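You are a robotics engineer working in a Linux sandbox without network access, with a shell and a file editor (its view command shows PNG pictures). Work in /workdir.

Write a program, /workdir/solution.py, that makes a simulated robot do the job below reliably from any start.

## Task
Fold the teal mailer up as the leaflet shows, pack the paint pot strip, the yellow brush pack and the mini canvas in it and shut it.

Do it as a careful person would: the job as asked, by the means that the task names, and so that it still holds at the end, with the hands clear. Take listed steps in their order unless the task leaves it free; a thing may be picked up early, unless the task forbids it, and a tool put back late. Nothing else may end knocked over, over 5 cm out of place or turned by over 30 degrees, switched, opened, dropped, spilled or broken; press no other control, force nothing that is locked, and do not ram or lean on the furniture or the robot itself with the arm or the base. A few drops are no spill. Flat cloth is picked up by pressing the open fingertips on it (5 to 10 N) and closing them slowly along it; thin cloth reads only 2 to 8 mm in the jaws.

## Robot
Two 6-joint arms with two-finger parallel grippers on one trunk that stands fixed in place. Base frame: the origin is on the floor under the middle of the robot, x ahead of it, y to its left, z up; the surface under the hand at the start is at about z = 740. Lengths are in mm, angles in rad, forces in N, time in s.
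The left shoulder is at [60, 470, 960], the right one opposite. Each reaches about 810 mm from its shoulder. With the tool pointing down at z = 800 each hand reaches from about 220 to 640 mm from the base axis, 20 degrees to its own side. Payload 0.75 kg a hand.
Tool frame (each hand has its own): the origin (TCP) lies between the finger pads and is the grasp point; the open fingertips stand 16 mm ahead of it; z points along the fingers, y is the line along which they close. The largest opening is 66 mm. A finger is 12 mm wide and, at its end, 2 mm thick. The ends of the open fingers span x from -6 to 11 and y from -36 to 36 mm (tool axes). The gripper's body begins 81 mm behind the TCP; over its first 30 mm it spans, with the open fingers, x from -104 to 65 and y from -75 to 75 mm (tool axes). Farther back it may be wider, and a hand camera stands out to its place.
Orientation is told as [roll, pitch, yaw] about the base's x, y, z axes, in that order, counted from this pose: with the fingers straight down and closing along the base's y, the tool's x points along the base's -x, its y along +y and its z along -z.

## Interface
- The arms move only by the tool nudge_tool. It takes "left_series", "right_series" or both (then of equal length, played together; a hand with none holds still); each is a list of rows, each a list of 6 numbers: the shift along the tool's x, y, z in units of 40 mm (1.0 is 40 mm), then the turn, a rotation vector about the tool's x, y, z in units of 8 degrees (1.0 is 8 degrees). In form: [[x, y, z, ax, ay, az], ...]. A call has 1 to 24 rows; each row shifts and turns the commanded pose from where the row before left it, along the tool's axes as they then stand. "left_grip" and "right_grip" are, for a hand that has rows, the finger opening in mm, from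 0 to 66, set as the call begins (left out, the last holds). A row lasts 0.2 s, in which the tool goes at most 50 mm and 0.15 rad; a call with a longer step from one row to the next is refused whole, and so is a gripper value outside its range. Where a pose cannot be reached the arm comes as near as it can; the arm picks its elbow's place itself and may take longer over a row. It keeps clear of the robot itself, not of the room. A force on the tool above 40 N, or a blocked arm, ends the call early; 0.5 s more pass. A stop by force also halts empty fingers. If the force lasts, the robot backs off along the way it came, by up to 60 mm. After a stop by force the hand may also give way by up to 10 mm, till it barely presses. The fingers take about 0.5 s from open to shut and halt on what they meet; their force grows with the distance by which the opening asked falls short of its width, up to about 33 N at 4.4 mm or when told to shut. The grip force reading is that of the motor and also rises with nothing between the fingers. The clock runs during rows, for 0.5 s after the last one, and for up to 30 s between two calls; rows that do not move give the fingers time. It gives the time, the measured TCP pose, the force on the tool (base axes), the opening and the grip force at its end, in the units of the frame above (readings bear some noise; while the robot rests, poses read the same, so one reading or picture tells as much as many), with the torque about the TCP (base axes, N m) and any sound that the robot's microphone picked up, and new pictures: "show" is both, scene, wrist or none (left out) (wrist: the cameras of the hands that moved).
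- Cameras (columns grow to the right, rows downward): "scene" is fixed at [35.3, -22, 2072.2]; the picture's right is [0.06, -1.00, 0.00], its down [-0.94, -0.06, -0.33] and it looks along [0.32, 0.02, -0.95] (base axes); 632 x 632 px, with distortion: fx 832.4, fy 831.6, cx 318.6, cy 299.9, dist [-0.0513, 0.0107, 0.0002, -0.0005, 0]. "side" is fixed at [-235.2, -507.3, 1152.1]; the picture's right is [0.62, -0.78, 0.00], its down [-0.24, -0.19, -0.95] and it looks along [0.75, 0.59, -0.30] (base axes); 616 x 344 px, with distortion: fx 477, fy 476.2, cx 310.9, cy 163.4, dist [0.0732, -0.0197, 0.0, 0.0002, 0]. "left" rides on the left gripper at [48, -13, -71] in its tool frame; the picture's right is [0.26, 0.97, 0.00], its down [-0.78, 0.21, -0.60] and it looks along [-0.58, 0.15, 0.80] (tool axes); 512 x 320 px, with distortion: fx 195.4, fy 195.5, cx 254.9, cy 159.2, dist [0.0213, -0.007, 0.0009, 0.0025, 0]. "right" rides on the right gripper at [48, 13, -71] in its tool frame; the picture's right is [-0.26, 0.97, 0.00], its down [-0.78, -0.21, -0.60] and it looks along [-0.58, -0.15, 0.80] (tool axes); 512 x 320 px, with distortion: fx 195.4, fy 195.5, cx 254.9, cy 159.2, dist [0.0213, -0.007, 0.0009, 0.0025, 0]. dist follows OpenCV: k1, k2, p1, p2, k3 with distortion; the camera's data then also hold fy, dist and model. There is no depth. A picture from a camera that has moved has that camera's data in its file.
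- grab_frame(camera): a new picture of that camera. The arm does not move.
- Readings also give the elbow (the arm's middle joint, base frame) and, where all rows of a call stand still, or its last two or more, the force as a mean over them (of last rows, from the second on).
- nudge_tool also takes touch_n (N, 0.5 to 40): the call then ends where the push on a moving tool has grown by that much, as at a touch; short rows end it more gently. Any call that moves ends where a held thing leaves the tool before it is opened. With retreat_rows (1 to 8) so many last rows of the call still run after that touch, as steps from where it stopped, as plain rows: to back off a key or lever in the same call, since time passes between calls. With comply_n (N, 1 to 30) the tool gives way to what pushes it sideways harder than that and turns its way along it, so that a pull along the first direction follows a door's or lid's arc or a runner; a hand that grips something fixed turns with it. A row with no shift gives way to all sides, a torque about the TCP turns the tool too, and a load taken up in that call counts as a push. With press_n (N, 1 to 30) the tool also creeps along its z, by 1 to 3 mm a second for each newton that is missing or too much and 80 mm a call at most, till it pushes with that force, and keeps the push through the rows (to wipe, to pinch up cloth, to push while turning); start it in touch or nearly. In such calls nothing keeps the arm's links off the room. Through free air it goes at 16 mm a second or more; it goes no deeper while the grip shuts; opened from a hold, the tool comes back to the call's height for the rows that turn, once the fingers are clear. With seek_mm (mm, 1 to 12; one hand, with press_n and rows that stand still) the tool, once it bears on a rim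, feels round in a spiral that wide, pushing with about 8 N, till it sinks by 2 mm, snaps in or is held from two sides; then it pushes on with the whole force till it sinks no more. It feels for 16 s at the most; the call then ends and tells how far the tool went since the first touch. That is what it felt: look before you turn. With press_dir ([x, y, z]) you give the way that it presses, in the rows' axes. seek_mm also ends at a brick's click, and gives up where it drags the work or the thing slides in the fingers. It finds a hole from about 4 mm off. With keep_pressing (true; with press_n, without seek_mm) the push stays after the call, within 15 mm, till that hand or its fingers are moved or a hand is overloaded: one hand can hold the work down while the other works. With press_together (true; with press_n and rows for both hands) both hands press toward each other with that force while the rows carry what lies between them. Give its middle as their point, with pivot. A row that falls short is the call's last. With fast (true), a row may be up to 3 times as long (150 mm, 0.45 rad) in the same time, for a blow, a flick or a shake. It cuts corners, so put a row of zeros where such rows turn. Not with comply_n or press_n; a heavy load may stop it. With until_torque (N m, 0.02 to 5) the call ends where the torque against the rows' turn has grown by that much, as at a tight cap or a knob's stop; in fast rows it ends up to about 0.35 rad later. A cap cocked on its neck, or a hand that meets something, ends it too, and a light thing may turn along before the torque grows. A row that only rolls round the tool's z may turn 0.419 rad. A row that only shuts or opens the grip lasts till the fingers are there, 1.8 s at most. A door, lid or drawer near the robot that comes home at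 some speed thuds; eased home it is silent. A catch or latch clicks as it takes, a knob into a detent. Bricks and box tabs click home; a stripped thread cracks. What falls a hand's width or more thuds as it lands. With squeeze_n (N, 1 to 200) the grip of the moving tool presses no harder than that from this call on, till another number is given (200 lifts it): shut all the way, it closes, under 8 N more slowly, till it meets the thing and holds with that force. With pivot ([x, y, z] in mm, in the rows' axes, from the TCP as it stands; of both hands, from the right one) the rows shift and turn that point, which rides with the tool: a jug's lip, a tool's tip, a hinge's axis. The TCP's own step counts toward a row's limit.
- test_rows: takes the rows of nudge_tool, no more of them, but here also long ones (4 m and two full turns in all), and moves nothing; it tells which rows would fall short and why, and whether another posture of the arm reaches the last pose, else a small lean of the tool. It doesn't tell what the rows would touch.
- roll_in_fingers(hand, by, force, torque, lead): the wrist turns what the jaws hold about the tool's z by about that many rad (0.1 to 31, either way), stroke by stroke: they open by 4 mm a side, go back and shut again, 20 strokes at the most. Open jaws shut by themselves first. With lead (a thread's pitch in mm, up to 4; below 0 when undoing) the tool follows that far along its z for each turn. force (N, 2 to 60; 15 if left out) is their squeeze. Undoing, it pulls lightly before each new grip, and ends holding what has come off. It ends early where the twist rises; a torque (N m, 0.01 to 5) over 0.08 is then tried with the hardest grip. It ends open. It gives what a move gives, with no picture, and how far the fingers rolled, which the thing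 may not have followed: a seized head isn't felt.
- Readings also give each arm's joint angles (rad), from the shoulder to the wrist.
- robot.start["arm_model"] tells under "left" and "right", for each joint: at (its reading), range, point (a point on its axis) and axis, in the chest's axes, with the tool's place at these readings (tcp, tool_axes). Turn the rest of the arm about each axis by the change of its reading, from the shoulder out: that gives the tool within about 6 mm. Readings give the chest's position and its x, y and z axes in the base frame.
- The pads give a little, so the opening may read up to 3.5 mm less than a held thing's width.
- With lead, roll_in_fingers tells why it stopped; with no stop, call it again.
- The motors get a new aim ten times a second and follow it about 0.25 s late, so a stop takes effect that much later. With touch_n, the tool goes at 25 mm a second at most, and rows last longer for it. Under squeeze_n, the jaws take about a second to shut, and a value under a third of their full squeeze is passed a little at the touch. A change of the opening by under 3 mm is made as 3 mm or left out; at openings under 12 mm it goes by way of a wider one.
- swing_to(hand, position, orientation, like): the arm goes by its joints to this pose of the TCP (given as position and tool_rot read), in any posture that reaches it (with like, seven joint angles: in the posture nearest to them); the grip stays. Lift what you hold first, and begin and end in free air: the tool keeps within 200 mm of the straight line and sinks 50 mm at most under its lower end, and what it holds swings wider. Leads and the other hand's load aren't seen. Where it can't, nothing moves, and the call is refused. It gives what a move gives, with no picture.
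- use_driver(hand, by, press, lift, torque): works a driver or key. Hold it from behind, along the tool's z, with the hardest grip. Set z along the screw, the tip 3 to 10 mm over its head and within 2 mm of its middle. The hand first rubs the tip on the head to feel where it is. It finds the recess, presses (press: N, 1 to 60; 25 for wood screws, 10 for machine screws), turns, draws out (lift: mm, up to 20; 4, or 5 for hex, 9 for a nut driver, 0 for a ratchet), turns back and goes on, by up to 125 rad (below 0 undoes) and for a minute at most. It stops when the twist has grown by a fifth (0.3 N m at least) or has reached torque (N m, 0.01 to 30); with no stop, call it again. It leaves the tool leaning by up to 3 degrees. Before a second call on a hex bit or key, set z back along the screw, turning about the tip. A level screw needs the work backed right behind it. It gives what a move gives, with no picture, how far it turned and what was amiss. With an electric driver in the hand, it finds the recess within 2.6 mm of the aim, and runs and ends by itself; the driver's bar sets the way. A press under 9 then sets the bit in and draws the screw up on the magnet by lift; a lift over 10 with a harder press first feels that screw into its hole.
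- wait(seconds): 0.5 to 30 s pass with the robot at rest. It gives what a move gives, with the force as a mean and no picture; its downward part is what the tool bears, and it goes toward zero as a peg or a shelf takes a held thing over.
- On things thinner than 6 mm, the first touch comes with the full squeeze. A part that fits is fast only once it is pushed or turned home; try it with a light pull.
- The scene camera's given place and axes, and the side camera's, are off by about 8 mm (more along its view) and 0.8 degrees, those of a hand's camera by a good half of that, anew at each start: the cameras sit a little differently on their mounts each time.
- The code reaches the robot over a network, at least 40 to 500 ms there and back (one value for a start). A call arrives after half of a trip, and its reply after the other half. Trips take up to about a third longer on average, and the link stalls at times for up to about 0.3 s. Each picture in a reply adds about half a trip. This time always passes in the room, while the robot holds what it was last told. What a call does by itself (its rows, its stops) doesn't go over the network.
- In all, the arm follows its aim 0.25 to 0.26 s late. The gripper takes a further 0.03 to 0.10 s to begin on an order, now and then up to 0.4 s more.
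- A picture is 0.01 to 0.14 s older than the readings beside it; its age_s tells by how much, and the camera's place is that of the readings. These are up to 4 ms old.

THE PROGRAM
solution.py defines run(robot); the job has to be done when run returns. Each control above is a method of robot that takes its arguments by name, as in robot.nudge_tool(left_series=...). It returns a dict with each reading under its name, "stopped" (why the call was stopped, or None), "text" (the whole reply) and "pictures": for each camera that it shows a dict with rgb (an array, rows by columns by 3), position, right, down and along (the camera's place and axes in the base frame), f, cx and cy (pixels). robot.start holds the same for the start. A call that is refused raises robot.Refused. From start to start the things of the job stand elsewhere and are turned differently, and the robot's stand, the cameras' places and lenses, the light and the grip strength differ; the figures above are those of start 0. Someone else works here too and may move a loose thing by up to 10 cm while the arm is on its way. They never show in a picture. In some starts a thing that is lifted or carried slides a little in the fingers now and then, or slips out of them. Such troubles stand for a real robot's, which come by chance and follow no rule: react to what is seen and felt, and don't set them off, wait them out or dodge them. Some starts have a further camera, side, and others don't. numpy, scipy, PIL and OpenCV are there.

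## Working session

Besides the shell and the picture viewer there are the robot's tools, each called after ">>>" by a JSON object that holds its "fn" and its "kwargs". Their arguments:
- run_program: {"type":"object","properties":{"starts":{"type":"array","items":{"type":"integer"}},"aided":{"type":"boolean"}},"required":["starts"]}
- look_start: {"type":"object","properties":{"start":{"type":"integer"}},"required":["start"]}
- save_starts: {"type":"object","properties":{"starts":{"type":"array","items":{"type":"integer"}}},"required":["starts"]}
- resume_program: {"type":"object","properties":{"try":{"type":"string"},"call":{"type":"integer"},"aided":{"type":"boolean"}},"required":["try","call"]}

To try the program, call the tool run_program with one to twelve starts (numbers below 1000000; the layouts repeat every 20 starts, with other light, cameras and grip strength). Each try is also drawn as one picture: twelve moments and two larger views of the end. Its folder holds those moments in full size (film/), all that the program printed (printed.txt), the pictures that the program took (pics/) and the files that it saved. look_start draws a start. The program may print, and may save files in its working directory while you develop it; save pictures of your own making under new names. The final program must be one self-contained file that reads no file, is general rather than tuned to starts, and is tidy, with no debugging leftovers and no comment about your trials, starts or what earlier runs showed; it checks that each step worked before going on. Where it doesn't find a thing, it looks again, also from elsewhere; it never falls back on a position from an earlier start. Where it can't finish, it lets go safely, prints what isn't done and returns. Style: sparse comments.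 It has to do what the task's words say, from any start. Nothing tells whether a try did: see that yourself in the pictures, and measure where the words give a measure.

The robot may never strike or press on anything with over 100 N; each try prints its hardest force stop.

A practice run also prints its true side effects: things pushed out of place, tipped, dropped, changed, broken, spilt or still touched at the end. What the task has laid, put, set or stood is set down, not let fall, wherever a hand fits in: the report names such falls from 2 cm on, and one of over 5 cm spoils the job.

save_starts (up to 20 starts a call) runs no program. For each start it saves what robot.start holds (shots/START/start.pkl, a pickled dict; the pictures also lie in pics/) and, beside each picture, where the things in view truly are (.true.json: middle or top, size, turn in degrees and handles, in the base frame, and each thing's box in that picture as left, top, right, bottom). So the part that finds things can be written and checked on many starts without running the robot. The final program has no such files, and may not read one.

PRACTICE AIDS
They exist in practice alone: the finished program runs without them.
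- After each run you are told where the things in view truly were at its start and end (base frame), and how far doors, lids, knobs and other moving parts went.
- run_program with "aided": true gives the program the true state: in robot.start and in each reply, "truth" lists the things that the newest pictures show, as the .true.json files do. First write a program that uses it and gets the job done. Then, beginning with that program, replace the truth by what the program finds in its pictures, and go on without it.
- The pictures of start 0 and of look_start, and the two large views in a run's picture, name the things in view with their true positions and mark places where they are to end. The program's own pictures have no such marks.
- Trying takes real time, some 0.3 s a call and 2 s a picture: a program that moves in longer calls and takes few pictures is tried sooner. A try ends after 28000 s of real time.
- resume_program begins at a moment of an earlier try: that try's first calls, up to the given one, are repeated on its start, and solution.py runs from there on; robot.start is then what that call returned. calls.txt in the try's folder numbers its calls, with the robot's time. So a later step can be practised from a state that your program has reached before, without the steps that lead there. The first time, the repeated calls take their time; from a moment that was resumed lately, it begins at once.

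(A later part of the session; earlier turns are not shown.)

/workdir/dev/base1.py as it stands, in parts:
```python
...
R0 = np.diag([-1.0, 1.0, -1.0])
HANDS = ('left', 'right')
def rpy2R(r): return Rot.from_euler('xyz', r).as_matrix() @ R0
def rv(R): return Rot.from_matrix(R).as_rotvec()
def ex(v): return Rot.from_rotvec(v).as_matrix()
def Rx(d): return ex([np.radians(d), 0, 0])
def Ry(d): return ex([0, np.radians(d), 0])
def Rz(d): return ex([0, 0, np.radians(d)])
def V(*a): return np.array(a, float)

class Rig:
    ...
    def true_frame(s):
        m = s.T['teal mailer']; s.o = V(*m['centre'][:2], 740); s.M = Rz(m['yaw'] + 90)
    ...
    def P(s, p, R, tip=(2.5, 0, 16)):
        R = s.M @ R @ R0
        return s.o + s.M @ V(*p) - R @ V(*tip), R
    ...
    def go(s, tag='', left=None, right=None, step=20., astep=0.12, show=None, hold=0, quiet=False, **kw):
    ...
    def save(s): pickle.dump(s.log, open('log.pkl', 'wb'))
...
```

View /workdir/tmp/m.png

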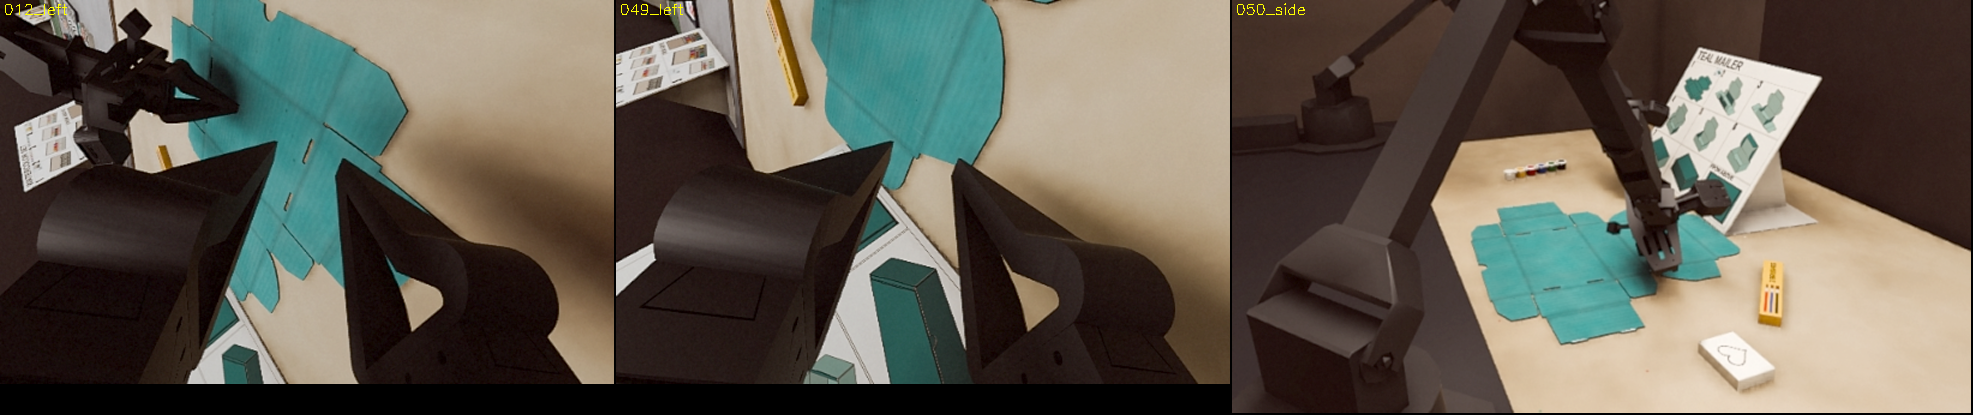

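```bash
cd /workdir/dev && cat > kin0.py <<'E'
def fk_model(m, q):
    R = np.eye(3); t = np.zeros(3)
    for i in range(7):
        if i == 2: continue
        a = np.array(m['axis'][i]); a /= np.linalg.norm(a); p = np.array(m['point'][i])
        E = ex(a * (q[i] - m['at'][i]))
        t = t + R @ (p - E @ p); R = R @ E
    return R @ np.array(m['tcp']) + t + [0, 0, 960], R @ np.array(m['tool_axes']).T

SGN = {'left': 1.0, 'right': -1.0}
UP, FORE, HAND, OFF = 300.0, 300.0, 199.7, 59.55
def _r(ax, a):
    c, s = np.cos(a), np.sin(a)
    return np.array({0: [[1, 0, 0], [0, c, -s], [0, s, c]], 1: [[c, 0, s], [0, 1, 0], [-s, 0, c]], 2: [[c, -s, 0], [s, c, 0], [0, 0, 1]]}[ax])
def chain(h, q):
    s = SGN[h]; S = V(60, 470 * s, 960)
    A = _r(2, -s * q[0]); B = A @ _r(1, q[1]); E = S + B @ V(OFF, 0, UP)
    C = B @ _r(1, q[2]); W = E + C[:, 2] * FORE
    D = C @ _r(2, -s * q[3]); F = D @ _r(1, q[4]); G = F @ _r(2, -s * q[5])
    return W + G[:, 2] * HAND, G, [S, S, E, W, W, W], [-s * A[:, 2], A[:, 1], B[:, 1], -s * C[:, 2], D[:, 1], -s * F[:, 2]]
def fk(h, q): return chain(h, q)[:2]
def jac(h, q):
    p, R, pts, axs = chain(h, q)
    return np.array([np.r_[np.cross(a, p - o), a] for o, a in zip(pts, axs)]).T
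def ik(h, p, R, near):
    s = SGN[h]; w = p - R[:, 2] * HAND - V(60, 470 * s, 960)
    q0 = -s * np.arctan2(w[1], w[0]); r = np.hypot(w[0], w[1]); d = np.linalg.norm(w)
    L = np.hypot(UP, OFF); b = np.arctan2(OFF, UP)
    c = (d * d - L * L - FORE ** 2) / (2 * L * FORE)
    if abs(c) > 1: return None
    e = np.arccos(c)
    q1 = np.arctan2(r, w[2]) - np.arctan2(FORE * np.sin(e), L + FORE * c) - b
    q2 = e + b
    N = (_r(2, -s * q0) @ _r(1, q1 + q2)).T @ R
    best = None
    for f in (1, -1):
        q4 = f * np.arccos(np.clip(N[2, 2], -1, 1))
        q = V(q0, q1, q2, -s * np.arctan2(f * N[1, 2], f * N[0, 2]), q4, -s * np.arctan2(f * N[2, 1], -f * N[2, 0]))
        q[[3, 5]] = near[[3, 5]] + (q[[3, 5]] - near[[3, 5]] + np.pi) % (2 * np.pi) - np.pi
        if best is None or np.abs(q - near).sum() < np.abs(best - near).sum(): best = q
    return best
def q6(r, h): return np.array(r[h + '_joint angles'])[[0, 1, 3, 4, 5, 6]]
E
cat > /tmp/t.py <<'E'
exec(open('/workdir/dev/base1.py').read()); exec(open('/workdir/dev/kin0.py').read())
np.set_printoptions(precision=2)
L=pickle.load(open('/workdir/runs/003_start16/log.pkl','rb'))
for r in L[:16]:
    if 'left_position' not in r: continue
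    for h in HANDS:
        q=q6(r,h); p,R=fk(h,q); pm=np.array(r[h+'_position']); Rm=rpy2R(r[h+'_tool_rot'])
        print(h,R.T@(pm-p),np.degrees(rv(R.T@Rm)),np.degrees(ik(h,pm,Rm,q)-q),np.degrees(ik(h,*r['cmd'][h],q)-q))
E
python3 /tmp/t.py
```

```text
left [ 0.06 -0.01  0.26] [-0.04  0.01  0.  ] [ 0.02  0.03  0.01 -0.03 -0.    0.02] [-0.33 -0.64  0.35  0.   -0.07 -0.52]
right [0.46 0.1  0.03] [ 0.06 -0.03 -0.02] [ 0.08 -0.01  0.03 -0.06  0.02  0.07] [ 0.15  0.19  0.34  0.17 -0.61  0.22]
left [ 0.14 -0.12  0.5 ] [ 0.08  0.02 -0.05] [ 0.08  0.03 -0.02  0.14 -0.11 -0.01] [ 0.32  0.48  0.32  0.18 -0.23  0.22]
right [-0.19  0.08 -0.04] [-0.04  0.   -0.04] [ 0.01  0.04 -0.08  0.03  0.06 -0.04] [ 0.19  0.31 -0.5   0.4   0.16 -0.7 ]
left [-0.1 -0.   0.2] [-0.05 -0.04 -0.04] [ 0.01  0.04 -0.06 -0.07  0.    0.1 ] [ 0.21  0.42  0.2  -0.22 -0.11  0.28]
right [ 0.07  0.11 -0.46] [-0.01 -0.17 -0.04] [ 0.07 -0.08  0.05 -0.14 -0.07  0.06] [-0.2   0.02 -0.03  0.4   0.04  0.16]
left [0.06 0.14 0.24] [ 0.02 -0.04 -0.06] [ 0.06 -0.02  0.01  0.01 -0.09  0.09] [ 0.21  0.42  0.09 -0.22 -0.11  0.28]
right [-0.33 -0.07  0.1 ] [-0.02 -0.01  0.03] [ 0.    0.08 -0.11  0.02  0.04  0.03] [ 0.19  0.14 -0.04  0.17 -0.01 -0.7 ]
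left [-0.16  0.13 -0.12] [-0.01 -0.09 -0.05] [ 0.   -0.04  0.03 -0.07 -0.06  0.08] [ 0.5  -0.63  0.19 -0.52  0.31  0.08]
right [ 0.13 -0.52  0.36] [0.07 0.03 0.05] [-0.01  0.03  0.04 -0.02 -0.01  0.04] [-0.37 -0.93  0.79  0.45 -0.21  0.27]
left [ 0.   -0.1  -0.08] [-0.04 -0.09  0.01] [ 0.06 -0.03  0.02 -0.09 -0.05  0.09] [ 0.5  -0.52  0.08 -0.4   0.31  0.08]
right [-0.24 -0.47  0.23] [ 0.05 -0.02  0.15] [-0.04  0.04  0.01 -0.05 -0.02  0.15] [-0.37  0.25  0.55  0.5  -0.14 -0.34]
left [-0.   -0.2  -0.18] [-0.04 -0.09  0.01] [ 0.07 -0.02 -0.   -0.09 -0.02  0.1 ] [ 0.5  -0.52  0.08 -0.4   0.31  0.08]
right [ 0.58 -0.19  0.55] [ 0.12 -0.02 -0.06] [ 0.1   0.05  0.03 -0.21 -0.05  0.2 ] [-0.26  0.36  0.55  0.47 -0.2  -0.54]
left [-0.08 -0.23  0.24] [-0.07 -0.1   0.01] [ 0.08  0.03  0.   -0.13 -0.08  0.13] [ 0.5  -0.41  0.02 -0.4   0.31  0.19]
right [ 0.22 -0.23  0.17] [ 0.08 -0.03  0.02] [ 0.04  0.    0.04 -0.15 -0.04  0.18] [-0.26  0.25  0.53  0.54 -0.27 -0.54]
left [-0.33  0.4   0.23] [-0.07 -0.1  -0.1 ] [-0.02  0.    0.04 -0.13 -0.09  0.15] [ 0.39 -0.41  0.02 -0.4   0.31  0.19]
right [ 0.    0.41 -0.12] [ 0.   -0.06  0.06] [ 0.05 -0.02 -0.03 -0.12 -0.02  0.23] [-0.26  0.26  0.4   0.55 -0.22 -0.49]
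left [-0.23  0.39  0.13] [-0.07 -0.1  -0.1 ] [-0.01 -0.02  0.05 -0.13 -0.08  0.16] [ 0.39 -0.41  0.02 -0.4   0.31  0.19]
right [0.22 0.22 0.11] [0.1  0.03 0.05] [ 0.06  0.04 -0.1  -0.21  0.12  0.3 ] [-0.26  0.28  0.38  0.58 -0.23 -0.55]
left [-0.47  0.19 -0.3 ] [-0.01 -0.19 -0.1 ] [-0.   -0.07  0.04 -0.13 -0.12  0.16] [ 0.39 -0.41 -0.1  -0.4   0.31  0.19]
right [ 0.28 -0.24  0.17] [0.11 0.02 0.  ] [ 0.03  0.02 -0.01 -0.17  0.05  0.18] [-0.26  0.29  0.46  0.55 -0.41 -0.51]
left [-0.28  0.25  0.38] [-0.07 -0.1  -0.05] [ 0.01  0.02  0.05 -0.13 -0.11  0.11] [ 0.39 -0.29 -0.1  -0.4   0.31  0.19]
right [-0.02 -0.08 -0.22] [ 0.04 -0.01 -0.05] [ 0.   -0.03  0.01 -0.12  0.04  0.06] [-0.26  0.31  0.43  0.46 -0.35 -0.47]
```

```bash
cd /workdir/dev && cat > e5.py <<'E'
def run(robot):
    g = Rig(robot); g.true_frame(); P = g.P; I = np.eye(3)
    rng = np.random.default_rng(int(abs(g.o[0] * 7 + g.o[1])))
    park = {'left': (V(380, 400, 1000), R0), 'right': (V(380, -400, 1000), R0)}
    g.go('park', left=park['left'], right=park['right'], show='scene', hold=2)
    for h in HANDS:
        s = SGN[h]; q = q6(g.last, h); k = 0
        while k < 22:
            R = Rx(-s * rng.uniform(-5, 50)) @ Ry(rng.uniform(-25, 25)) @ Rz(-s * rng.uniform(-40, 130))
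            p, R = P((rng.uniform(-70, 130), s * rng.uniform(-20, 200), rng.uniform(45, 140)), R)
            q1 = ik(h, p, R, q)
            if q1 is None or q1[2] < 0.6 or q1[4] < 0.3 or p[0] - 97 * R[0, 2] < 310 or p[0] > 470: continue
            k += 1
            g.go('big', **{h: (p, R)}, step=25, hold=2, show='wrist', quiet=True)
            q = q1
            d = rng.choice([-1, 1], 6) * np.radians(2.5); d[1] = -abs(d[1]) if p[2] < 830 else d[1]
            if fk(h, q + d)[0][2] > 785:
                g.go('small', **{h: fk(h, q + d)}, step=6, hold=2, quiet=True)
                g.go('small', **{h: (p, R)}, step=6, hold=2, show='wrist' if k % 3 == 0 else None, quiet=True)
        g.go('park', **{h: [(g.cmd[h][0] + V(0, 0, 60), g.cmd[h][1]), park[h]]}, hold=2)
    g.save()
E
cat base1.py kin0.py e5.py > ../solution.py
```

```text
(no output)
```

>>> {"fn": "run_program", "kwargs": {"starts": [16,7,13,5], "aided": true}}

```text
start 16: the program ran to its end; ended at 380 s after 136 calls; force stops 0; side effects: none; picture: runs/006_start16/film.png
truly, at the start (base frame, mm): teal mailer middle [350.0, -20.0, 741.0], turned -93.0 degrees; paint pot strip middle [442.0, 382.0, 749.0], turned 10.0 degrees; teal mailer inside top [354.0, -20.0, 743.0], turned -93.0 degrees; yellow brush pack middle [593.0, -249.0, 748.0], turned 50.0 degrees; mini canvas middle [454.0, -358.0, 748.0], turned 92.0 degrees; teal mailer left wall top middle [360.0, 146.0, 741.0], turned to 0.0 degrees (shut 90.0, open 0.0); teal mailer left inner wall middle [362.0, 178.0, 741.0], turned to 0.0 degrees (shut 90.0, open 0.0); teal mailer left outer wall middle [358.0, 113.0, 741.0], turned to 0.0 degrees (shut 90.0, open 0.0); teal mailer left back ear middle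 [447.0, 102.0, 741.0], turned to 0.0 degrees (shut 90.0, open 0.0); teal mailer left front ear middle [268.0, 112.0, 741.0], turned to -0.0 degrees (shut 90.0, open 0.0); teal mailer left lid wing middle [538.0, 83.0, 741.0], turned to 0.0 degrees (shut 90.0, open 0.0); teal mailer back wall middle [441.0, -25.0, 741.0], turned to -0.0 degrees (shut 90.0, open 0.0); teal mailer right wall top middle [341.0, -185.0, 741.0], turned to 0.0 degrees (shut 90.0, open 0.0); teal mailer right inner wall middle [339.0, -218.0, 741.0], turned to 0.0 degrees (shut 90.0, open 0.0); teal mailer right outer wall middle [343.0, -153.0, 741.0], turned to 0.0 degrees (shut 90.0, open 0.0); teal mailer right back ear middle [433.0, -152.0, 741.0], turned to 0.0 degrees (shut 90.0, open 0.0)
truly, at the end (base frame, mm): teal mailer middle [350.0, -20.0, 741.0], turned -93.0 degrees; paint pot strip middle [442.0, 382.0, 749.0], turned 10.0 degrees; teal mailer inside top [354.0, -20.0, 743.0], turned -93.0 degrees; yellow brush pack middle [593.0, -249.0, 748.0], turned 50.0 degrees; mini canvas middle [454.0, -358.0, 748.0], turned 92.0 degrees; teal mailer right inner wall middle [339.0, -218.0, 741.0], turned to 0.0 degrees (shut 90.0, open 0.0); teal mailer right wall top middle [341.0, -185.0, 741.0], turned to 0.0 degrees (shut 90.0, open 0.0); teal mailer left inner wall middle [362.0, 178.0, 741.0], turned to 0.0 degrees (shut 90.0, open 0.0); teal mailer right outer wall middle [343.0, -153.0, 741.0], turned to 0.0 degrees (shut 90.0, open 0.0); teal mailer right back ear middle [433.0, -152.0, 741.0], turned to 0.0 degrees (shut 90.0, open 0.0); teal mailer left wall top middle [360.0, 146.0, 741.0], turned to 0.0 degrees (shut 90.0, open 0.0); teal mailer right front ear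 middle [254.0, -142.0, 741.0], turned to -0.0 degrees (shut 90.0, open 0.0); teal mailer left outer wall middle [358.0, 113.0, 741.0], turned to 0.0 degrees (shut 90.0, open 0.0); teal mailer right lid wing middle [525.0, -144.0, 741.0], turned to 0.0 degrees (shut 90.0, open 0.0); teal mailer left back ear middle [447.0, 102.0, 741.0], turned to 0.0 degrees (shut 90.0, open 0.0); teal mailer left front ear middle [268.0, 112.0, 741.0], turned to -0.0 degrees (shut 90.0, open 0.0)
truly, parts that move: teal mailer left wall top turns from 90 (shut) to 0 (open) degrees: 0 at the start, 0 to 0 on the way, 0 at the end; teal mailer left inner wall turns from 90 (shut) to 0 (open) degrees: 0 at the start, 0 to 0 on the way, 0 at the end; teal mailer left outer wall turns from 90 (shut) to 0 (open) degrees: 0 at the start, 0 to 0 on the way, 0 at the end; teal mailer left back ear turns from 90 (shut) to 0 (open) degrees: 0 at the start, 0 to 0 on the way, 0 at the end; teal mailer left front ear turns from 90 (shut) to 0 (open) degrees: -0 at the start, -0 to -0 on the way, -0 at the end; teal mailer left lid wing turns from 90 (shut) to 0 (open) degrees: 0 at the start, 0 to 0 on the way, 0 at the end; teal mailer back wall turns from 90 (shut) to 0 (open) degrees: -0 at the start, -0 to -0 on the way, -0 at the end; teal mailer right wall top turns from 90 (shut) to 0 (open) degrees: 0 at the start, 0 to 0 on the way, 0 at the end
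1 park L tip [  5.8 418.7 243.6] err [ 0.3 -2.  -0.4] F [ 4.6 -1.1  0.7] w 66.0 | R tip [  47.2 -374.8  242.4] err [-0.1  3.2 -1.6] F [4.  1.5 0.6] w 66.0 |  box [0. 0. 1.] -93.0 t0 
68 park L tip [  5.2 417.9 239.8] err [-0.3 -2.7 -4.2] F [ 4.4 -1.   0.6] w 66.0 |  box [0. 0. 1.] -93.0 t0 
136 park R tip [  48.7 -373.   243.8] err [ 1.4  5.  -0.2] F [4.  1.2 0.6] w 66.0 |  box [0. 0. 1.] -93.0 t0

start 7: the program ran to its end; ended at 363 s after 137 calls; force stops 0; side effects: none; picture: runs/006_start7/film.png
truly, at the start (base frame, mm): teal mailer middle [312.0, -65.0, 741.0], turned -94.0 degrees; paint pot strip middle [402.0, 263.0, 749.0], turned 17.0 degrees; teal mailer inside top [316.0, -65.0, 743.0], turned -94.0 degrees; yellow brush pack middle [558.0, -398.0, 748.0], turned -39.0 degrees; mini canvas middle [417.0, -304.0, 748.0], turned -58.0 degrees; teal mailer left front ear middle [231.0, 68.0, 741.0], turned to -0.0 degrees (shut 90.0, open 0.0); teal mailer left outer wall middle [321.0, 68.0, 741.0], turned to 0.0 degrees (shut 90.0, open 0.0); teal mailer right lid wing middle [485.0, -191.0, 741.0], turned to 0.0 degrees (shut 90.0, open 0.0); teal mailer left wall top middle [324.0, 100.0, 741.0], turned to 0.0 degrees (shut 90.0, open 0.0); teal mailer right back ear middle [393.0, -198.0, 741.0], turned to 0.0 degrees (shut 90.0, open 0.0); teal mailer right inner wall middle [298.0, -263.0, 741.0], turned to 0.0 degrees (shut 90.0, open 0.0); teal mailer left inner wall middle [326.0, 133.0, 741.0], turned to 0.0 degrees (shut 90.0, open 0.0); teal mailer front wall middle [222.0, -59.0, 741.0], turned to 0.0 degrees (shut 90.0, open 0.0); teal mailer right wall top middle [300.0, -230.0, 741.0], turned to 0.0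 degrees (shut 90.0, open 0.0); teal mailer left back ear middle [410.0, 56.0, 741.0], turned to 0.0 degrees (shut 90.0, open 0.0); teal mailer right outer wall middle [303.0, -198.0, 741.0], turned to 0.0 degrees (shut 90.0, open 0.0)
truly, at the end (base frame, mm): teal mailer middle [312.0, -65.0, 741.0], turned -94.0 degrees; paint pot strip middle [402.0, 263.0, 749.0], turned 17.0 degrees; teal mailer inside top [316.0, -65.0, 743.0], turned -94.0 degrees; yellow brush pack middle [558.0, -398.0, 748.0], turned -39.0 degrees; mini canvas middle [417.0, -304.0, 748.0], turned -58.0 degrees; teal mailer right inner wall middle [298.0, -263.0, 741.0], turned to 0.0 degrees (shut 90.0, open 0.0); teal mailer right wall top middle [300.0, -230.0, 741.0], turned to 0.0 degrees (shut 90.0, open 0.0); teal mailer right back ear middle [393.0, -198.0, 741.0], turned to 0.0 degrees (shut 90.0, open 0.0); teal mailer right outer wall middle [303.0, -198.0, 741.0], turned to 0.0 degrees (shut 90.0, open 0.0); teal mailer right lid wing middle [485.0, -191.0, 741.0], turned to 0.0 degrees (shut 90.0, open 0.0); teal mailer right front ear middle [214.0, -186.0, 741.0], turned to -0.0 degrees (shut 90.0, open 0.0); teal mailer left inner wall middle [326.0, 133.0, 741.0], turned to 0.0 degrees (shut 90.0, open 0.0); teal mailer left wall top middle [324.0, 100.0, 741.0], turned to 0.0 degrees (shut 90.0, open 0.0); teal mailer back wall middle [403.0, -71.0, 741.0], turned to -0.0 degrees (shut 90.0, open 0.0); teal mailer left outer wall middle [321.0, 68.0, 741.0], turned to 0.0 degrees (shut 90.0, open 0.0); teal mailer lid middle [492.0, -78.0, 741.0], turned to -0.0 degrees (shut 90.0, open 0.0)
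truly, parts that move: teal mailer left front ear turns from 90 (shut) to 0 (open) degrees: -0 at the start, -0 to -0 on the way, -0 at the end; teal mailer left outer wall turns from 90 (shut) to 0 (open) degrees: 0 at the start, 0 to 0 on the way, 0 at the end; teal mailer right lid wing turns from 90 (shut) to 0 (open) degrees: 0 at the start, 0 to 0 on the way, 0 at the end; teal mailer left wall top turns from 90 (shut) to 0 (open) degrees: 0 at the start, 0 to 0 on the way, 0 at the end; teal mailer right back ear turns from 90 (shut) to 0 (open) degrees: 0 at the start, 0 to 0 on the way, 0 at the end; teal mailer right inner wall turns from 90 (shut) to 0 (open) degrees: 0 at the start, 0 to 0 on the way, 0 at the end; teal mailer left inner wall turns from 90 (shut) to 0 (open) degrees: 0 at the start, 0 to 0 on the way, 0 at the end; teal mailer front wall turns from 90 (shut) to 0 (open) degrees: 0 at the start, 0 to 0 on the way, 0 at the end
1 park L tip [ 33.6 464.8 241.7] err [ 0.7 -3.4 -2.3] F [ 3.1 -0.6  1.1] w 66.1 | R tip [  89.8 -328.2  243. ] err [ 1.1  1.4 -1. ] F [3.3 1.5 0.9] w 66.1 |  box [0. 0. 1.] -94.0 t0 
69 park L tip [ 33.7 464.6 240.3] err [ 0.9 -3.5 -3.7] F [ 4.3 -1.3  0.7] w 66.1 |  box [0. 0. 1.] -94.0 t0 
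137 park R tip [  85.6 -329.3  238.8] err [-2.9  0.3 -5.2] F [ 0.1  0.  -2.3] w 66.1 |  box [0. 0. 1.] -94.0 t0

start 13: the program ran to its end; ended at 358 s after 137 calls; force stops 0; side effects: none; picture: runs/006_start13/film.png
truly, at the start (base frame, mm): teal mailer middle [307.0, -22.0, 741.0], turned -82.0 degrees; paint pot strip middle [467.0, 380.0, 749.0], turned 76.0 degrees; teal mailer inside top [311.0, -22.0, 743.0], turned -82.0 degrees; yellow brush pack middle [541.0, -344.0, 748.0], turned 149.0 degrees; mini canvas middle [347.0, -329.0, 748.0], turned -162.0 degrees; teal mailer left outer wall middle [288.0, 110.0, 741.0], turned to 0.0 degrees (shut 90.0, open 0.0); teal mailer left wall top middle [284.0, 142.0, 741.0], turned to 0.0 degrees (shut 90.0, open 0.0); teal mailer left back ear middle [378.0, 117.0, 741.0], turned to 0.0 degrees (shut 90.0, open 0.0); teal mailer left inner wall middle [279.0, 174.0, 741.0], turned to 0.0 degrees (shut 90.0, open 0.0); teal mailer left front ear middle [200.0, 91.0, 741.0], turned to -0.0 degrees (shut 90.0, open 0.0); teal mailer back wall middle [397.0, -9.0, 741.0], turned to -0.0 degrees (shut 90.0, open 0.0); teal mailer left lid wing middle [471.0, 116.0, 741.0], turned to 0.0 degrees (shut 90.0, open 0.0); teal mailer front wall middle [217.0, -35.0, 741.0], turned to 0.0 degrees (shut 90.0, open 0.0); teal mailer lid middle [486.0, 3.0, 741.0], turned to -0.0 degrees (shut 90.0, open 0.0); teal mailer right inner wall middle [335.0, -218.0, 741.0], turned to 0.0 degrees (shut 90.0, open 0.0); teal mailer right wall top middle [331.0, -186.0, 741.0], turned to 0.0 degrees (shut 90.0, open 0.0)
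truly, at the end (base frame, mm): teal mailer middle [307.0, -22.0, 741.0], turned -82.0 degrees; paint pot strip middle [467.0, 380.0, 749.0], turned 76.0 degrees; teal mailer inside top [311.0, -22.0, 743.0], turned -82.0 degrees; yellow brush pack middle [541.0, -344.0, 748.0], turned 149.0 degrees; mini canvas middle [347.0, -329.0, 748.0], turned -162.0 degrees; teal mailer right inner wall middle [335.0, -218.0, 741.0], turned to 0.0 degrees (shut 90.0, open 0.0); teal mailer right wall top middle [331.0, -186.0, 741.0], turned to 0.0 degrees (shut 90.0, open 0.0); teal mailer left inner wall middle [279.0, 174.0, 741.0], turned to 0.0 degrees (shut 90.0, open 0.0); teal mailer right outer wall middle [326.0, -154.0, 741.0], turned to 0.0 degrees (shut 90.0, open 0.0); teal mailer right back ear middle [414.0, -135.0, 741.0], turned to 0.0 degrees (shut 90.0, open 0.0); teal mailer left wall top middle [284.0, 142.0, 741.0], turned to 0.0 degrees (shut 90.0, open 0.0); teal mailer right front ear middle [236.0, -161.0, 741.0], turned to -0.0 degrees (shut 90.0, open 0.0); teal mailer left back ear middle [378.0, 117.0, 741.0], turned to 0.0 degrees (shut 90.0, open 0.0); teal mailer left lid wing middle [471.0, 116.0, 741.0], turned to 0.0 degrees (shut 90.0, open 0.0); teal mailer left outer wall middle [288.0, 110.0, 741.0], turned to 0.0 degrees (shut 90.0, open 0.0); teal mailer right lid wing middle [503.0, -109.0, 741.0], turned to 0.0 degrees (shut 90.0, open 0.0)
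truly, parts that move: teal mailer left outer wall turns from 90 (shut) to 0 (open) degrees: 0 at the start, 0 to 0 on the way, 0 at the end; teal mailer left wall top turns from 90 (shut) to 0 (open) degrees: 0 at the start, 0 to 0 on the way, 0 at the end; teal mailer left back ear turns from 90 (shut) to 0 (open) degrees: 0 at the start, 0 to 0 on the way, 0 at the end; teal mailer left inner wall turns from 90 (shut) to 0 (open) degrees: 0 at the start, 0 to 0 on the way, 0 at the end; teal mailer left front ear turns from 90 (shut) to 0 (open) degrees: -0 at the start, -0 to -0 on the way, -0 at the end; teal mailer back wall turns from 90 (shut) to 0 (open) degrees: -0 at the start, -0 to -0 on the way, -0 at the end; teal mailer left lid wing turns from 90 (shut) to 0 (open) degrees: 0 at the start, 0 to 0 on the way, 0 at the end; teal mailer front wall turns from 90 (shut) to 0 (open) degrees: 0 at the start, 0 to 0 on the way, 0 at the end
1 park L tip [129.1 405.9 243.1] err [ 0.6 -2.  -0.9] F [ 4.3 -2.1  0.7] w 66.1 | R tip [  19.9 -382.6  243.3] err [ 2.7  1.4 -0.7] F [4.5 0.7 0.9] w 66.1 |  box [0. 0. 1.] -82.0 t0 
69 park L tip [125.2 407.3 236.8] err [-2.9 -0.7 -7.3] F [-0.1  0.  -2.9] w 66.1 |  box [0. 0. 1.] -82.0 t0 
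137 park R tip [  18.7 -382.6  240.4] err [ 1.4  1.4 -3.6] F [4.4 0.2 1.1] w 66.1 |  box [0. 0. 1.] -82.0 t0

start 5: the program ran to its end; ended at 383 s after 138 calls; force stops 0; side effects: none; picture: runs/006_start5/film.png
truly, at the start (base frame, mm): teal mailer middle [328.0, 46.0, 741.0], turned -78.0 degrees; paint pot strip middle [654.0, 282.0, 749.0], turned -146.0 degrees; teal mailer inside top [332.0, 47.0, 743.0], turned -78.0 degrees; yellow brush pack middle [612.0, -151.0, 748.0], turned -59.0 degrees; mini canvas middle [430.0, -272.0, 748.0], turned -96.0 degrees; teal mailer left back ear middle [389.0, 190.0, 741.0], turned to 0.0 degrees (shut 90.0, open 0.0); teal mailer left outer wall middle [300.0, 176.0, 741.0], turned to 0.0 degrees (shut 90.0, open 0.0); teal mailer left wall top middle [293.0, 208.0, 741.0], turned to 0.0 degrees (shut 90.0, open 0.0); teal mailer left lid wing middle [481.0, 197.0, 741.0], turned to 0.0 degrees (shut 90.0, open 0.0); teal mailer back wall middle [417.0, 66.0, 741.0], turned to -0.0 degrees (shut 90.0, open 0.0); teal mailer left inner wall middle [286.0, 240.0, 741.0], turned to 0.0 degrees (shut 90.0, open 0.0); teal mailer lid middle [505.0, 85.0, 741.0], turned to -0.0 degrees (shut 90.0, open 0.0); teal mailer left front ear middle [213.0, 151.0, 741.0], turned to -0.0 degrees (shut 90.0, open 0.0); teal mailer front wall middle [240.0, 27.0, 741.0], turned to 0.0 degrees (shut 90.0, open 0.0); teal mailer tuck flap middle [588.0, 104.0, 741.0], turned to -0.0 degrees (shut 90.0, open 0.0); teal mailer right back ear middle [443.0, -59.0, 741.0], turned to 0.0 degrees (shut 90.0, open 0.0)
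truly, at the end (base frame, mm): teal mailer middle [328.0, 46.0, 741.0], turned -78.0 degrees; paint pot strip middle [654.0, 282.0, 749.0], turned -146.0 degrees; teal mailer inside top [332.0, 47.0, 743.0], turned -78.0 degrees; yellow brush pack middle [612.0, -151.0, 748.0], turned -59.0 degrees; mini canvas middle [430.0, -272.0, 748.0], turned -96.0 degrees; teal mailer left inner wall middle [286.0, 240.0, 741.0], turned to 0.0 degrees (shut 90.0, open 0.0); teal mailer left wall top middle [293.0, 208.0, 741.0], turned to 0.0 degrees (shut 90.0, open 0.0); teal mailer left back ear middle [389.0, 190.0, 741.0], turned to 0.0 degrees (shut 90.0, open 0.0); teal mailer left lid wing middle [481.0, 197.0, 741.0], turned to 0.0 degrees (shut 90.0, open 0.0); teal mailer left outer wall middle [300.0, 176.0, 741.0], turned to 0.0 degrees (shut 90.0, open 0.0); teal mailer right inner wall middle [371.0, -147.0, 741.0], turned to 0.0 degrees (shut 90.0, open 0.0); teal mailer right wall top middle [364.0, -116.0, 741.0], turned to 0.0 degrees (shut 90.0, open 0.0); teal mailer left front ear middle [213.0, 151.0, 741.0], turned to -0.0 degrees (shut 90.0, open 0.0); teal mailer right outer wall middle [357.0, -84.0, 741.0], turned to 0.0 degrees (shut 90.0, open 0.0); teal mailer right front ear middle [268.0, -97.0, 741.0], turned to -0.0 degrees (shut 90.0, open 0.0); teal mailer back wall middle [417.0, 66.0, 741.0], turned to -0.0 degrees (shut 90.0, open 0.0)
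truly, parts that move: teal mailer left back ear turns from 90 (shut) to 0 (open) degrees: 0 at the start, 0 to 0 on the way, 0 at the end; teal mailer left outer wall turns from 90 (shut) to 0 (open) degrees: 0 at the start, 0 to 0 on the way, 0 at the end; teal mailer left wall top turns from 90 (shut) to 0 (open) degrees: 0 at the start, 0 to 0 on the way, 0 at the end; teal mailer left lid wing turns from 90 (shut) to 0 (open) degrees: 0 at the start, 0 to 0 on the way, 0 at the end; teal mailer back wall turns from 90 (shut) to 0 (open) degrees: -0 at the start, -0 to -0 on the way, -0 at the end; teal mailer left inner wall turns from 90 (shut) to 0 (open) degrees: 0 at the start, 0 to 0 on the way, 0 at the end; teal mailer lid turns from 90 (shut) to 0 (open) degrees: -0 at the start, -0 to -0 on the way, -0 at the end; teal mailer left front ear turns from 90 (shut) to 0 (open) degrees: -0 at the start, -0 to -0 on the way, -0 at the end
1 park L tip [122.2 332.7 241.3] err [ 0.4 -3.1 -2.7] F [ 3.6 -2.7  0.3] w 66.0 | R tip [ -44.5 -443.   245. ] err [-0.3  3.3  1. ] F [0.8 0.4 1.9] w 66.0 |  box [0. 0. 1.] -78.0 t0 
68 park L tip [117.1 334.8 241.7] err [-4.7 -0.9 -2.3] F [-2.3  1.2 -1.7] w 66.0 |  box [0. 0. 1.] -78.0 t0 
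138 park R tip [ -41.7 -445.8  237.5] err [ 2.9  0.4 -6.6] F [-0.4 -0.2 -2.6] w 66.0 |  box [0. 0. 1.] -78.0 t0
```

```bash
cd /workdir/runs; ls; grep -h STOP 00[6-9]*/printed.txt
```

```text
002_start16
003_start16
004_start16
005_start16
006_start13
006_start16
006_start5
006_start7
```

```bash
cd /workdir/dev && cat > /tmp/fr.py <<'E'
exec(open('/workdir/dev/base1.py').read()); exec(open('/workdir/dev/kin0.py').read())
np.set_printoptions(precision=2)
def grav(h,q):
    p,R,pts,axs=chain(h,q)
    ms=[(0.8,(pts[1]+pts[2])/2,2),(0.55,(pts[2]+pts[3])/2,3),(0.75,p-R[:,2]*115,6)]
    return np.array([sum(np.cross(c-pts[j],V(0,0,-9.81*m))@axs[j] for m,c,n in ms if j<n)/1000 for j in range(6)])
for st in (16,7,13,5):
    L=pickle.load(open(f'/workdir/runs/006_start{st}/log.pkl','rb'))
    for h in HANDS:
        E=[];D=[];G=[];T=[];prev=None
        for r in L:
            q=q6(r,h); pm=np.array(r[h+'_position']); Rm=rpy2R(r[h+'_tool_rot']); qm=ik(h,pm,Rm,q); qc=ik(h,*r['cmd'][h],q)
            if prev is not None and r['tag']=='small' and np.abs(qc-prev).max()>0.01:
                E.append(np.degrees(qc-qm));D.append(np.sign(qc-prev));G.append(grav(h,qm))
                J=jac(h,qm);J[:3]/=1000
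                T.append(J.T@np.r_[r.get(h+'_mean force',r[h+'_contact_force']),r[h+'_moment']])
            prev=qc
        E,D,G,T=map(np.array,(E,D,G,T))
        o=[]
        for j in range(6):
            A=np.c_[D[:,j],np.ones(len(D))]
            if j in(1,2): A=np.c_[A,D[:,j]*(np.abs(G[:,j])-np.abs(G[:,j]).mean()),G[:,j]-G[:,j].mean()]
            c=np.linalg.lstsq(A,E[:,j],rcond=None)[0]
            o.append('%s~%.2f'%(c,np.std(E[:,j]-A@c)))
        print(st,h[0],*o,'| tau',np.mean(T*D,0), 'G',G.mean(0))
E
python3 /tmp/fr.py
```

```text
16 l [ 0.33 -0.08]~0.09 [ 0.72 -0.25  0.13 -0.24]~0.15 [0.44 0.06 0.19 0.29]~0.30 [ 0.12 -0.03]~0.24 [ 0.15 -0.05]~0.24 [0.26 0.04]~0.24 | tau [-0.02 -0.25 -1.26 -0.07 -0.02 -0.05] G [ 0.    6.17  2.67 -0.17  0.   -0.  ]
16 r [ 0.31 -0.11]~0.10 [ 0.68 -0.34  0.11 -0.27]~0.18 [ 0.33  0.3  -0.1   0.19]~0.26 [0.15 0.13]~0.42 [ 0.08 -0.29]~0.30 [ 0.19 -0.22]~0.49 | tau [-0.07 -0.45 -1.06 -0.01 -0.36 -0.05] G [ 0.    5.75  2.49 -0.14 -0.05  0.  ]
7 l [ 0.25 -0.03]~0.09 [ 0.79 -0.64  0.07 -0.3 ]~0.17 [ 0.35  0.44 -0.14  0.62]~0.37 [ 0.17 -0.24]~0.33 [ 0.15 -0.31]~0.28 [ 0.33 -0.07]~0.31 | tau [-0.13 -0.36 -1.16 -0.1  -0.22 -0.04] G [ 0.    6.59  2.77 -0.15  0.01  0.  ]
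7 r [0.32 0.12]~0.09 [ 0.64 -0.32  0.1  -0.18]~0.15 [ 0.31  0.1  -0.06 -0.14]~0.26 [0.15 0.65]~0.35 [0.1 0. ]~0.24 [ 0.22 -0.22]~0.30 | tau [-0.19 -0.45 -0.82 -0.08 -0.12 -0.04] G [ 0.    5.24  2.36 -0.16 -0.1   0.  ]
13 l [0.22 0.04]~0.11 [ 0.74 -0.43  0.07 -0.23]~0.15 [ 0.45  0.13 -0.06  0.09]~0.34 [0.18 0.11]~0.23 [ 0.1  -0.13]~0.27 [0.26 0.1 ]~0.19 | tau [-0.07 -0.33 -1.32 -0.05 -0.21 -0.05] G [ 0.    6.34  2.64 -0.16 -0.02  0.  ]
13 r [0.29 0.1 ]~0.12 [ 0.72 -0.4   0.12 -0.19]~0.16 [ 0.44 -0.04  0.04 -0.07]~0.27 [0.1  0.62]~0.38 [0.08 0.17]~0.28 [ 0.31 -0.11]~0.37 | tau [-0.1  -0.54 -1.01 -0.07  0.01 -0.04] G [ 0.    6.06  2.58 -0.19 -0.08  0.  ]
5 l [ 0.27 -0.09]~0.12 [ 0.62 -0.14  0.08 -0.25]~0.11 [0.41 0.18 0.07 0.29]~0.20 [0.2  0.06]~0.39 [ 0.15 -0.19]~0.27 [ 0.27 -0.19]~0.38 | tau [-0.16 -0.44 -1.   -0.   -0.02 -0.05] G [ 0.    5.29  2.46 -0.14 -0.04 -0.  ]
5 r [ 0.32 -0.05]~0.10 [ 0.73 -0.53  0.08 -0.34]~0.21 [ 0.43  0.29 -0.26  0.29]~0.44 [ 0.15 -0.2 ]~0.32 [ 0.06 -0.47]~0.32 [0.22 0.21]~0.36 | tau [-0.24 -0.42 -1.24 -0.04 -0.09 -0.03] G [ 0.    6.52  2.67 -0.18 -0.01  0.  ]
```

```bash
cd /workdir/dev && cat > /tmp/fr2.py <<'E'
exec(open('/tmp/fr.py').read().split('for st in')[0])
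for st,h in ((7,'right'),(16,'left')):
    L=pickle.load(open(f'/workdir/runs/006_start{st}/log.pkl','rb'))
    rec=[];prev=None
    for r in L:
        q=q6(r,h); pm=np.array(r[h+'_position']); Rm=rpy2R(r[h+'_tool_rot']); qm=ik(h,pm,Rm,q); qc=ik(h,*r['cmd'][h],q)
        if prev is not None and r['tag']=='small' and np.abs(qc-prev).max()>0.01:
            rec.append((np.degrees(qc-qm),np.sign(qc-prev),grav(h,qm),qm,Rm))
        prev=qc
    for a,b in zip(rec[::2],rec[1::2]):
        bias=(a[0]+b[0])/2; tw=jac(h,a[3])@np.radians(bias)
        print((a[0]*a[1]+b[0]*b[1])/2, bias, a[2][1:3],'| pos',np.round(tw[:3],1),'rot',np.degrees(tw[3:]))
    print()
E
python3 /tmp/fr2.py
```

```text
[0.26 0.89 0.09 0.14 0.17 0.23] [ 0.08 -0.47  0.3   0.83  0.07 -0.34] [6.37 2.72] | pos [-1.2  1.9  4.4] rot [ 0.75 -0.03 -0.06]
[0.39 0.44 0.21 0.11 0.2  0.41] [ 0.09 -0.34  0.35 -0.01 -0.07 -0.09] [4.57 2.17] | pos [-1.7  0.1  0.7] rot [-0.01 -0.1   0.11]
[0.33 0.57 0.46 0.11 0.27 0.25] [ 0.09 -0.11 -0.02  0.33  0.09 -0.07] [4.4  2.22] | pos [-0.6  1.3  1. ] rot [ 0.27  0.09 -0.04]
[ 0.39  0.68  0.38 -0.    0.06  0.47] [-0.02 -0.24  0.22  0.31  0.07 -0.07] [4.72 2.22] | pos [-0.7  0.2  1.3] rot [ 0.25  0.05 -0.15]
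[0.29 0.57 0.51 0.19 0.12 0.19] [ 0.11 -0.57  0.24  0.63 -0.41 -0.32] [5.56 2.41] | pos [-1.7  2.3  2.7] rot [0.8  0.1  0.17]
[0.38 0.64 0.34 0.18 0.19 0.28] [ 0.26 -0.44  0.05  0.62  0.34 -0.04] [5.2  2.23] | pos [-2.2  2.5  4.4] rot [0.67 0.25 0.04]
[ 0.24  0.62  0.54 -0.09  0.33  0.1 ] [ 0.03 -0.09  0.08  0.3   0.33 -0.1 ] [4.51 1.86] | pos [-1.   0.8  1.3] rot [0.35 0.22 0.03]
[ 0.23  0.58  0.08  0.52 -0.19 -0.26] [ 0.13 -0.21  0.15  0.2   0.01  0.08] [3.91 2.16] | pos [-1.1  0.9  0.8] rot [ 0.15  0.04 -0.08]
[0.31 0.66 0.34 0.25 0.16 0.23] [ 0.17 -0.44  0.17  0.6  -0.09  0.03] [5.43 2.43] | pos [-1.7  2.5  2.8] rot [ 0.6   0.03 -0.2 ]
[ 0.34  0.58  0.28  0.47 -0.07  0.51] [ 0.13 -0.26  0.11  0.88 -0.04 -0.44] [3.73 2.52] | pos [-1.5  1.7  1.5] rot [ 0.54  0.13 -0.05]
[0.29 0.68 0.28 0.15 0.02 0.05] [ 0.03 -0.56  0.38  0.63 -0.19 -0.14] [6.1  2.64] | pos [-1.   1.5  3.8] rot [ 0.66 -0.09 -0.24]
[ 0.35  0.64  0.52  0.03 -0.16  0.24] [ 0.22 -0.13 -0.47  1.    0.15 -0.53] [5.1  2.55] | pos [-0.8  4.1  3. ] rot [0.64 0.18 0.04]
[ 0.33  0.54  0.17  0.28  0.06 -0.03] [ 0.18 -0.05  0.26  0.96  0.13 -0.59] [4.91 1.77] | pos [-1.9  1.8  0.7] rot [ 0.5  0.2 -0.1]
[ 0.24  0.52  0.38 -0.12  0.03  0.43] [ 0.21 -0.2   0.23  1.03  0.27 -0.64] [4.69 1.79] | pos [-1.3  1.6  1.8] rot [ 0.53 -0.01 -0.09]
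[0.37 0.63 0.25 0.08 0.16 0.12] [ 0.07 -0.14  0.09  0.61  0.01 -0.23] [4.61 2.38] | pos [-1.5  1.7  1. ] rot [ 0.48  0.24 -0.06]
[0.41 0.57 0.21 0.1  0.22 0.37] [ 0.08 -0.36  0.14  0.7  -0.1  -0.26] [5.73 2.4 ] | pos [-0.9  2.4  2.6] rot [ 0.68  0.02 -0.11]
[0.23 0.85 0.34 0.19 0.26 0.07] [ 0.07 -0.59  0.02  0.72 -0.14  0.01] [6.38 2.83] | pos [-1.7  2.7  5.3] rot [ 0.97  0.1  -0.17]
[0.28 0.57 0.43 0.15 0.13 0.17] [ 0.07 -0.17 -0.26  1.46 -0.14 -0.79] [4.84 2.75] | pos [-0.2  3.4  3.4] rot [ 0.97  0.15 -0.13]
[0.32 0.62 0.35 0.16 0.16 0.27] [ 0.12 -0.35 -0.01  0.53 -0.03 -0.08] [5.9  2.67] | pos [-1.1  2.6  2.9] rot [ 0.63 -0.02 -0.03]
[ 0.38  0.91  0.12  0.16 -0.14  0.31] [ 0.15 -0.82  0.5   0.66 -0.43 -0.17] [7.21 2.66] | pos [-1.3  3.3  5.6] rot [ 0.95 -0.19 -0.08]
[0.29 0.61 0.21 0.1  0.24 0.45] [ 0.17 -0.23 -0.12  0.43  0.11  0.01] [6.05 2.37] | pos [-0.4  2.8  2.5] rot [ 0.44 -0.03 -0.06]
[ 0.43  0.55  0.36  0.15 -0.08  0.08] [ 0.19 -0.23 -0.29  0.9   0.14 -0.15] [5.37 2.55] | pos [-1.2  4.   4.4] rot [ 0.86  0.25 -0.14]

[0.37 0.8  0.26 0.23 0.34 0.38] [-0.2  -0.71  0.47  0.19 -0.26 -0.4 ] [7.26 2.98] | pos [1.2 1.  4.8] rot [-0.48 -0.45  0.02]
[0.29 0.48 0.33 0.07 0.27 0.26] [-0.08  0.05 -0.09 -0.32 -0.15  0.28] [4.69 2.45] | pos [1.4 0.2 0.2] rot [-0.01 -0.22  0.14]
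[0.29 0.68 0.48 0.17 0.2  0.25] [-0.29 -0.31  0.15 -0.28 -0.11 -0.03] [5.88 2.15] | pos [1.6 2.4 1.4] rot [ 0.14 -0.32  0.13]
[0.29 0.67 0.43 0.1  0.12 0.38] [-0.07 -0.26  0.06  0.07  0.05  0.15] [6.23 2.74] | pos [0.2 0.3 1.9] rot [-0.15 -0.04  0.25]
[0.45 0.74 0.61 0.17 0.07 0.52] [-0.07 -0.36  0.08  0.05  0.05  0.01] [6.69 2.66] | pos [0.5 0.  2.8] rot [-0.21 -0.11  0.1 ]
[ 0.33  0.62  0.47  0.23 -0.01  0.22] [ 0.04 -0.14  0.09 -0.03 -0.21  0.14] [4.98 2.37] | pos [0.2 0.  0.6] rot [-0.04 -0.16  0.16]
[ 0.31  0.69  0.19  0.17 -0.04  0.16] [-0.06 -0.64  0.49  0.06 -0.45 -0.24] [7.42 2.87] | pos [ 1.  -0.2  3.7] rot [-0.45 -0.47  0.06]
[0.3  0.77 0.28 0.11 0.15 0.31] [-0.2  -0.65  0.27  0.32 -0.27 -0.21] [7.25 3.06] | pos [1.1 0.2 5.2] rot [-0.7  -0.27  0.08]
[0.26 0.68 0.33 0.31 0.36 0.  ] [-0.15 -0.23 -0.07  0.09 -0.18 -0.17] [6.13 2.7 ] | pos [2.2 0.2 3. ] rot [-0.27 -0.41  0.13]
[ 0.36  0.7   0.42  0.08 -0.03  0.28] [ 0.03 -0.14  0.01  0.1   0.1   0.18] [5.79 2.43] | pos [-0.5 -0.4  1.1] rot [-0.06  0.08  0.18]
[ 0.4   0.68  0.47 -0.16  0.27  0.03] [-0.02 -0.14 -0.08 -0.14 -0.    0.23] [5.75 2.57] | pos [ 0.7 -0.2  1.5] rot [-0.07 -0.09  0.11]
[0.36 0.42 0.24 0.17 0.18 0.08] [-0.07  0.13 -0.16 -0.27  0.03  0.33] [4.65 2.57] | pos [ 1.   0.2 -0.4] rot [0.11 0.03 0.16]
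[ 0.4   0.83  0.64  0.06 -0.1   0.26] [-0.1  -0.28 -0.05  0.1  -0.03 -0.01] [7.09 3.07] | pos [ 1.1 -0.1  3.3] rot [-0.34 -0.17  0.13]
[ 0.27  0.7   0.29  0.31 -0.06  0.1 ] [-0.19  0.24 -0.4   0.07  0.27 -0.02] [5.3  2.72] | pos [ 1.6 -0.1  0.2] rot [0.04 0.13 0.19]
[0.37 0.52 0.32 0.05 0.09 0.31] [-0.06 -0.02  0.07 -0.14 -0.01  0.18] [4.97 2.14] | pos [ 0.1  0.9 -0.3] rot [0.19 0.02 0.12]
[ 0.33  0.6   0.4  -0.11  0.09  0.61] [-0.02 -0.05  0.   -0.05 -0.    0.09] [5.42 2.49] | pos [0.2 0.1 0.4] rot [-0.01  0.    0.05]
[0.26 0.85 0.27 0.2  0.21 0.12] [-0.12 -0.54  0.31 -0.04 -0.21 -0.04] [7.49 2.72] | pos [1.7 0.7 3.6] rot [-0.12 -0.4   0.22]
[ 0.41  0.55  0.51 -0.01  0.06  0.04] [ 0.02  0.09 -0.27 -0.66  0.14  0.35] [4.64 2.73] | pos [ 1.3 -0.2  0.5] rot [ 0.24 -0.25 -0.12]
[0.35 0.65 0.42 0.14 0.27 0.4 ] [-0.05 -0.03 -0.24  0.07  0.19  0.2 ] [5.94 2.63] | pos [ 0.7 -0.6  1.4] rot [-0.07  0.04  0.2 ]
[ 0.3   1.02  0.76 -0.01  0.33  0.41] [-0.1  -0.46 -0.06  0.09  0.09  0.03] [7.84 3.09] | pos [ 1.1 -0.1  5.4] rot [-0.38 -0.24  0.09]
[0.29 0.87 0.5  0.18 0.13 0.22] [-0.03 -0.18 -0.08  0.07  0.21  0.05] [6.44 2.66] | pos [ 0.1 -0.1  2.1] rot [-0.11  0.04  0.03]
[0.28 1.16 0.92 0.26 0.48 0.29] [-0.09 -0.78  0.72 -0.13 -0.38 -0.16] [7.57 2.92] | pos [0.7 1.1 3.7] rot [-0.16 -0.46  0.09]
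```

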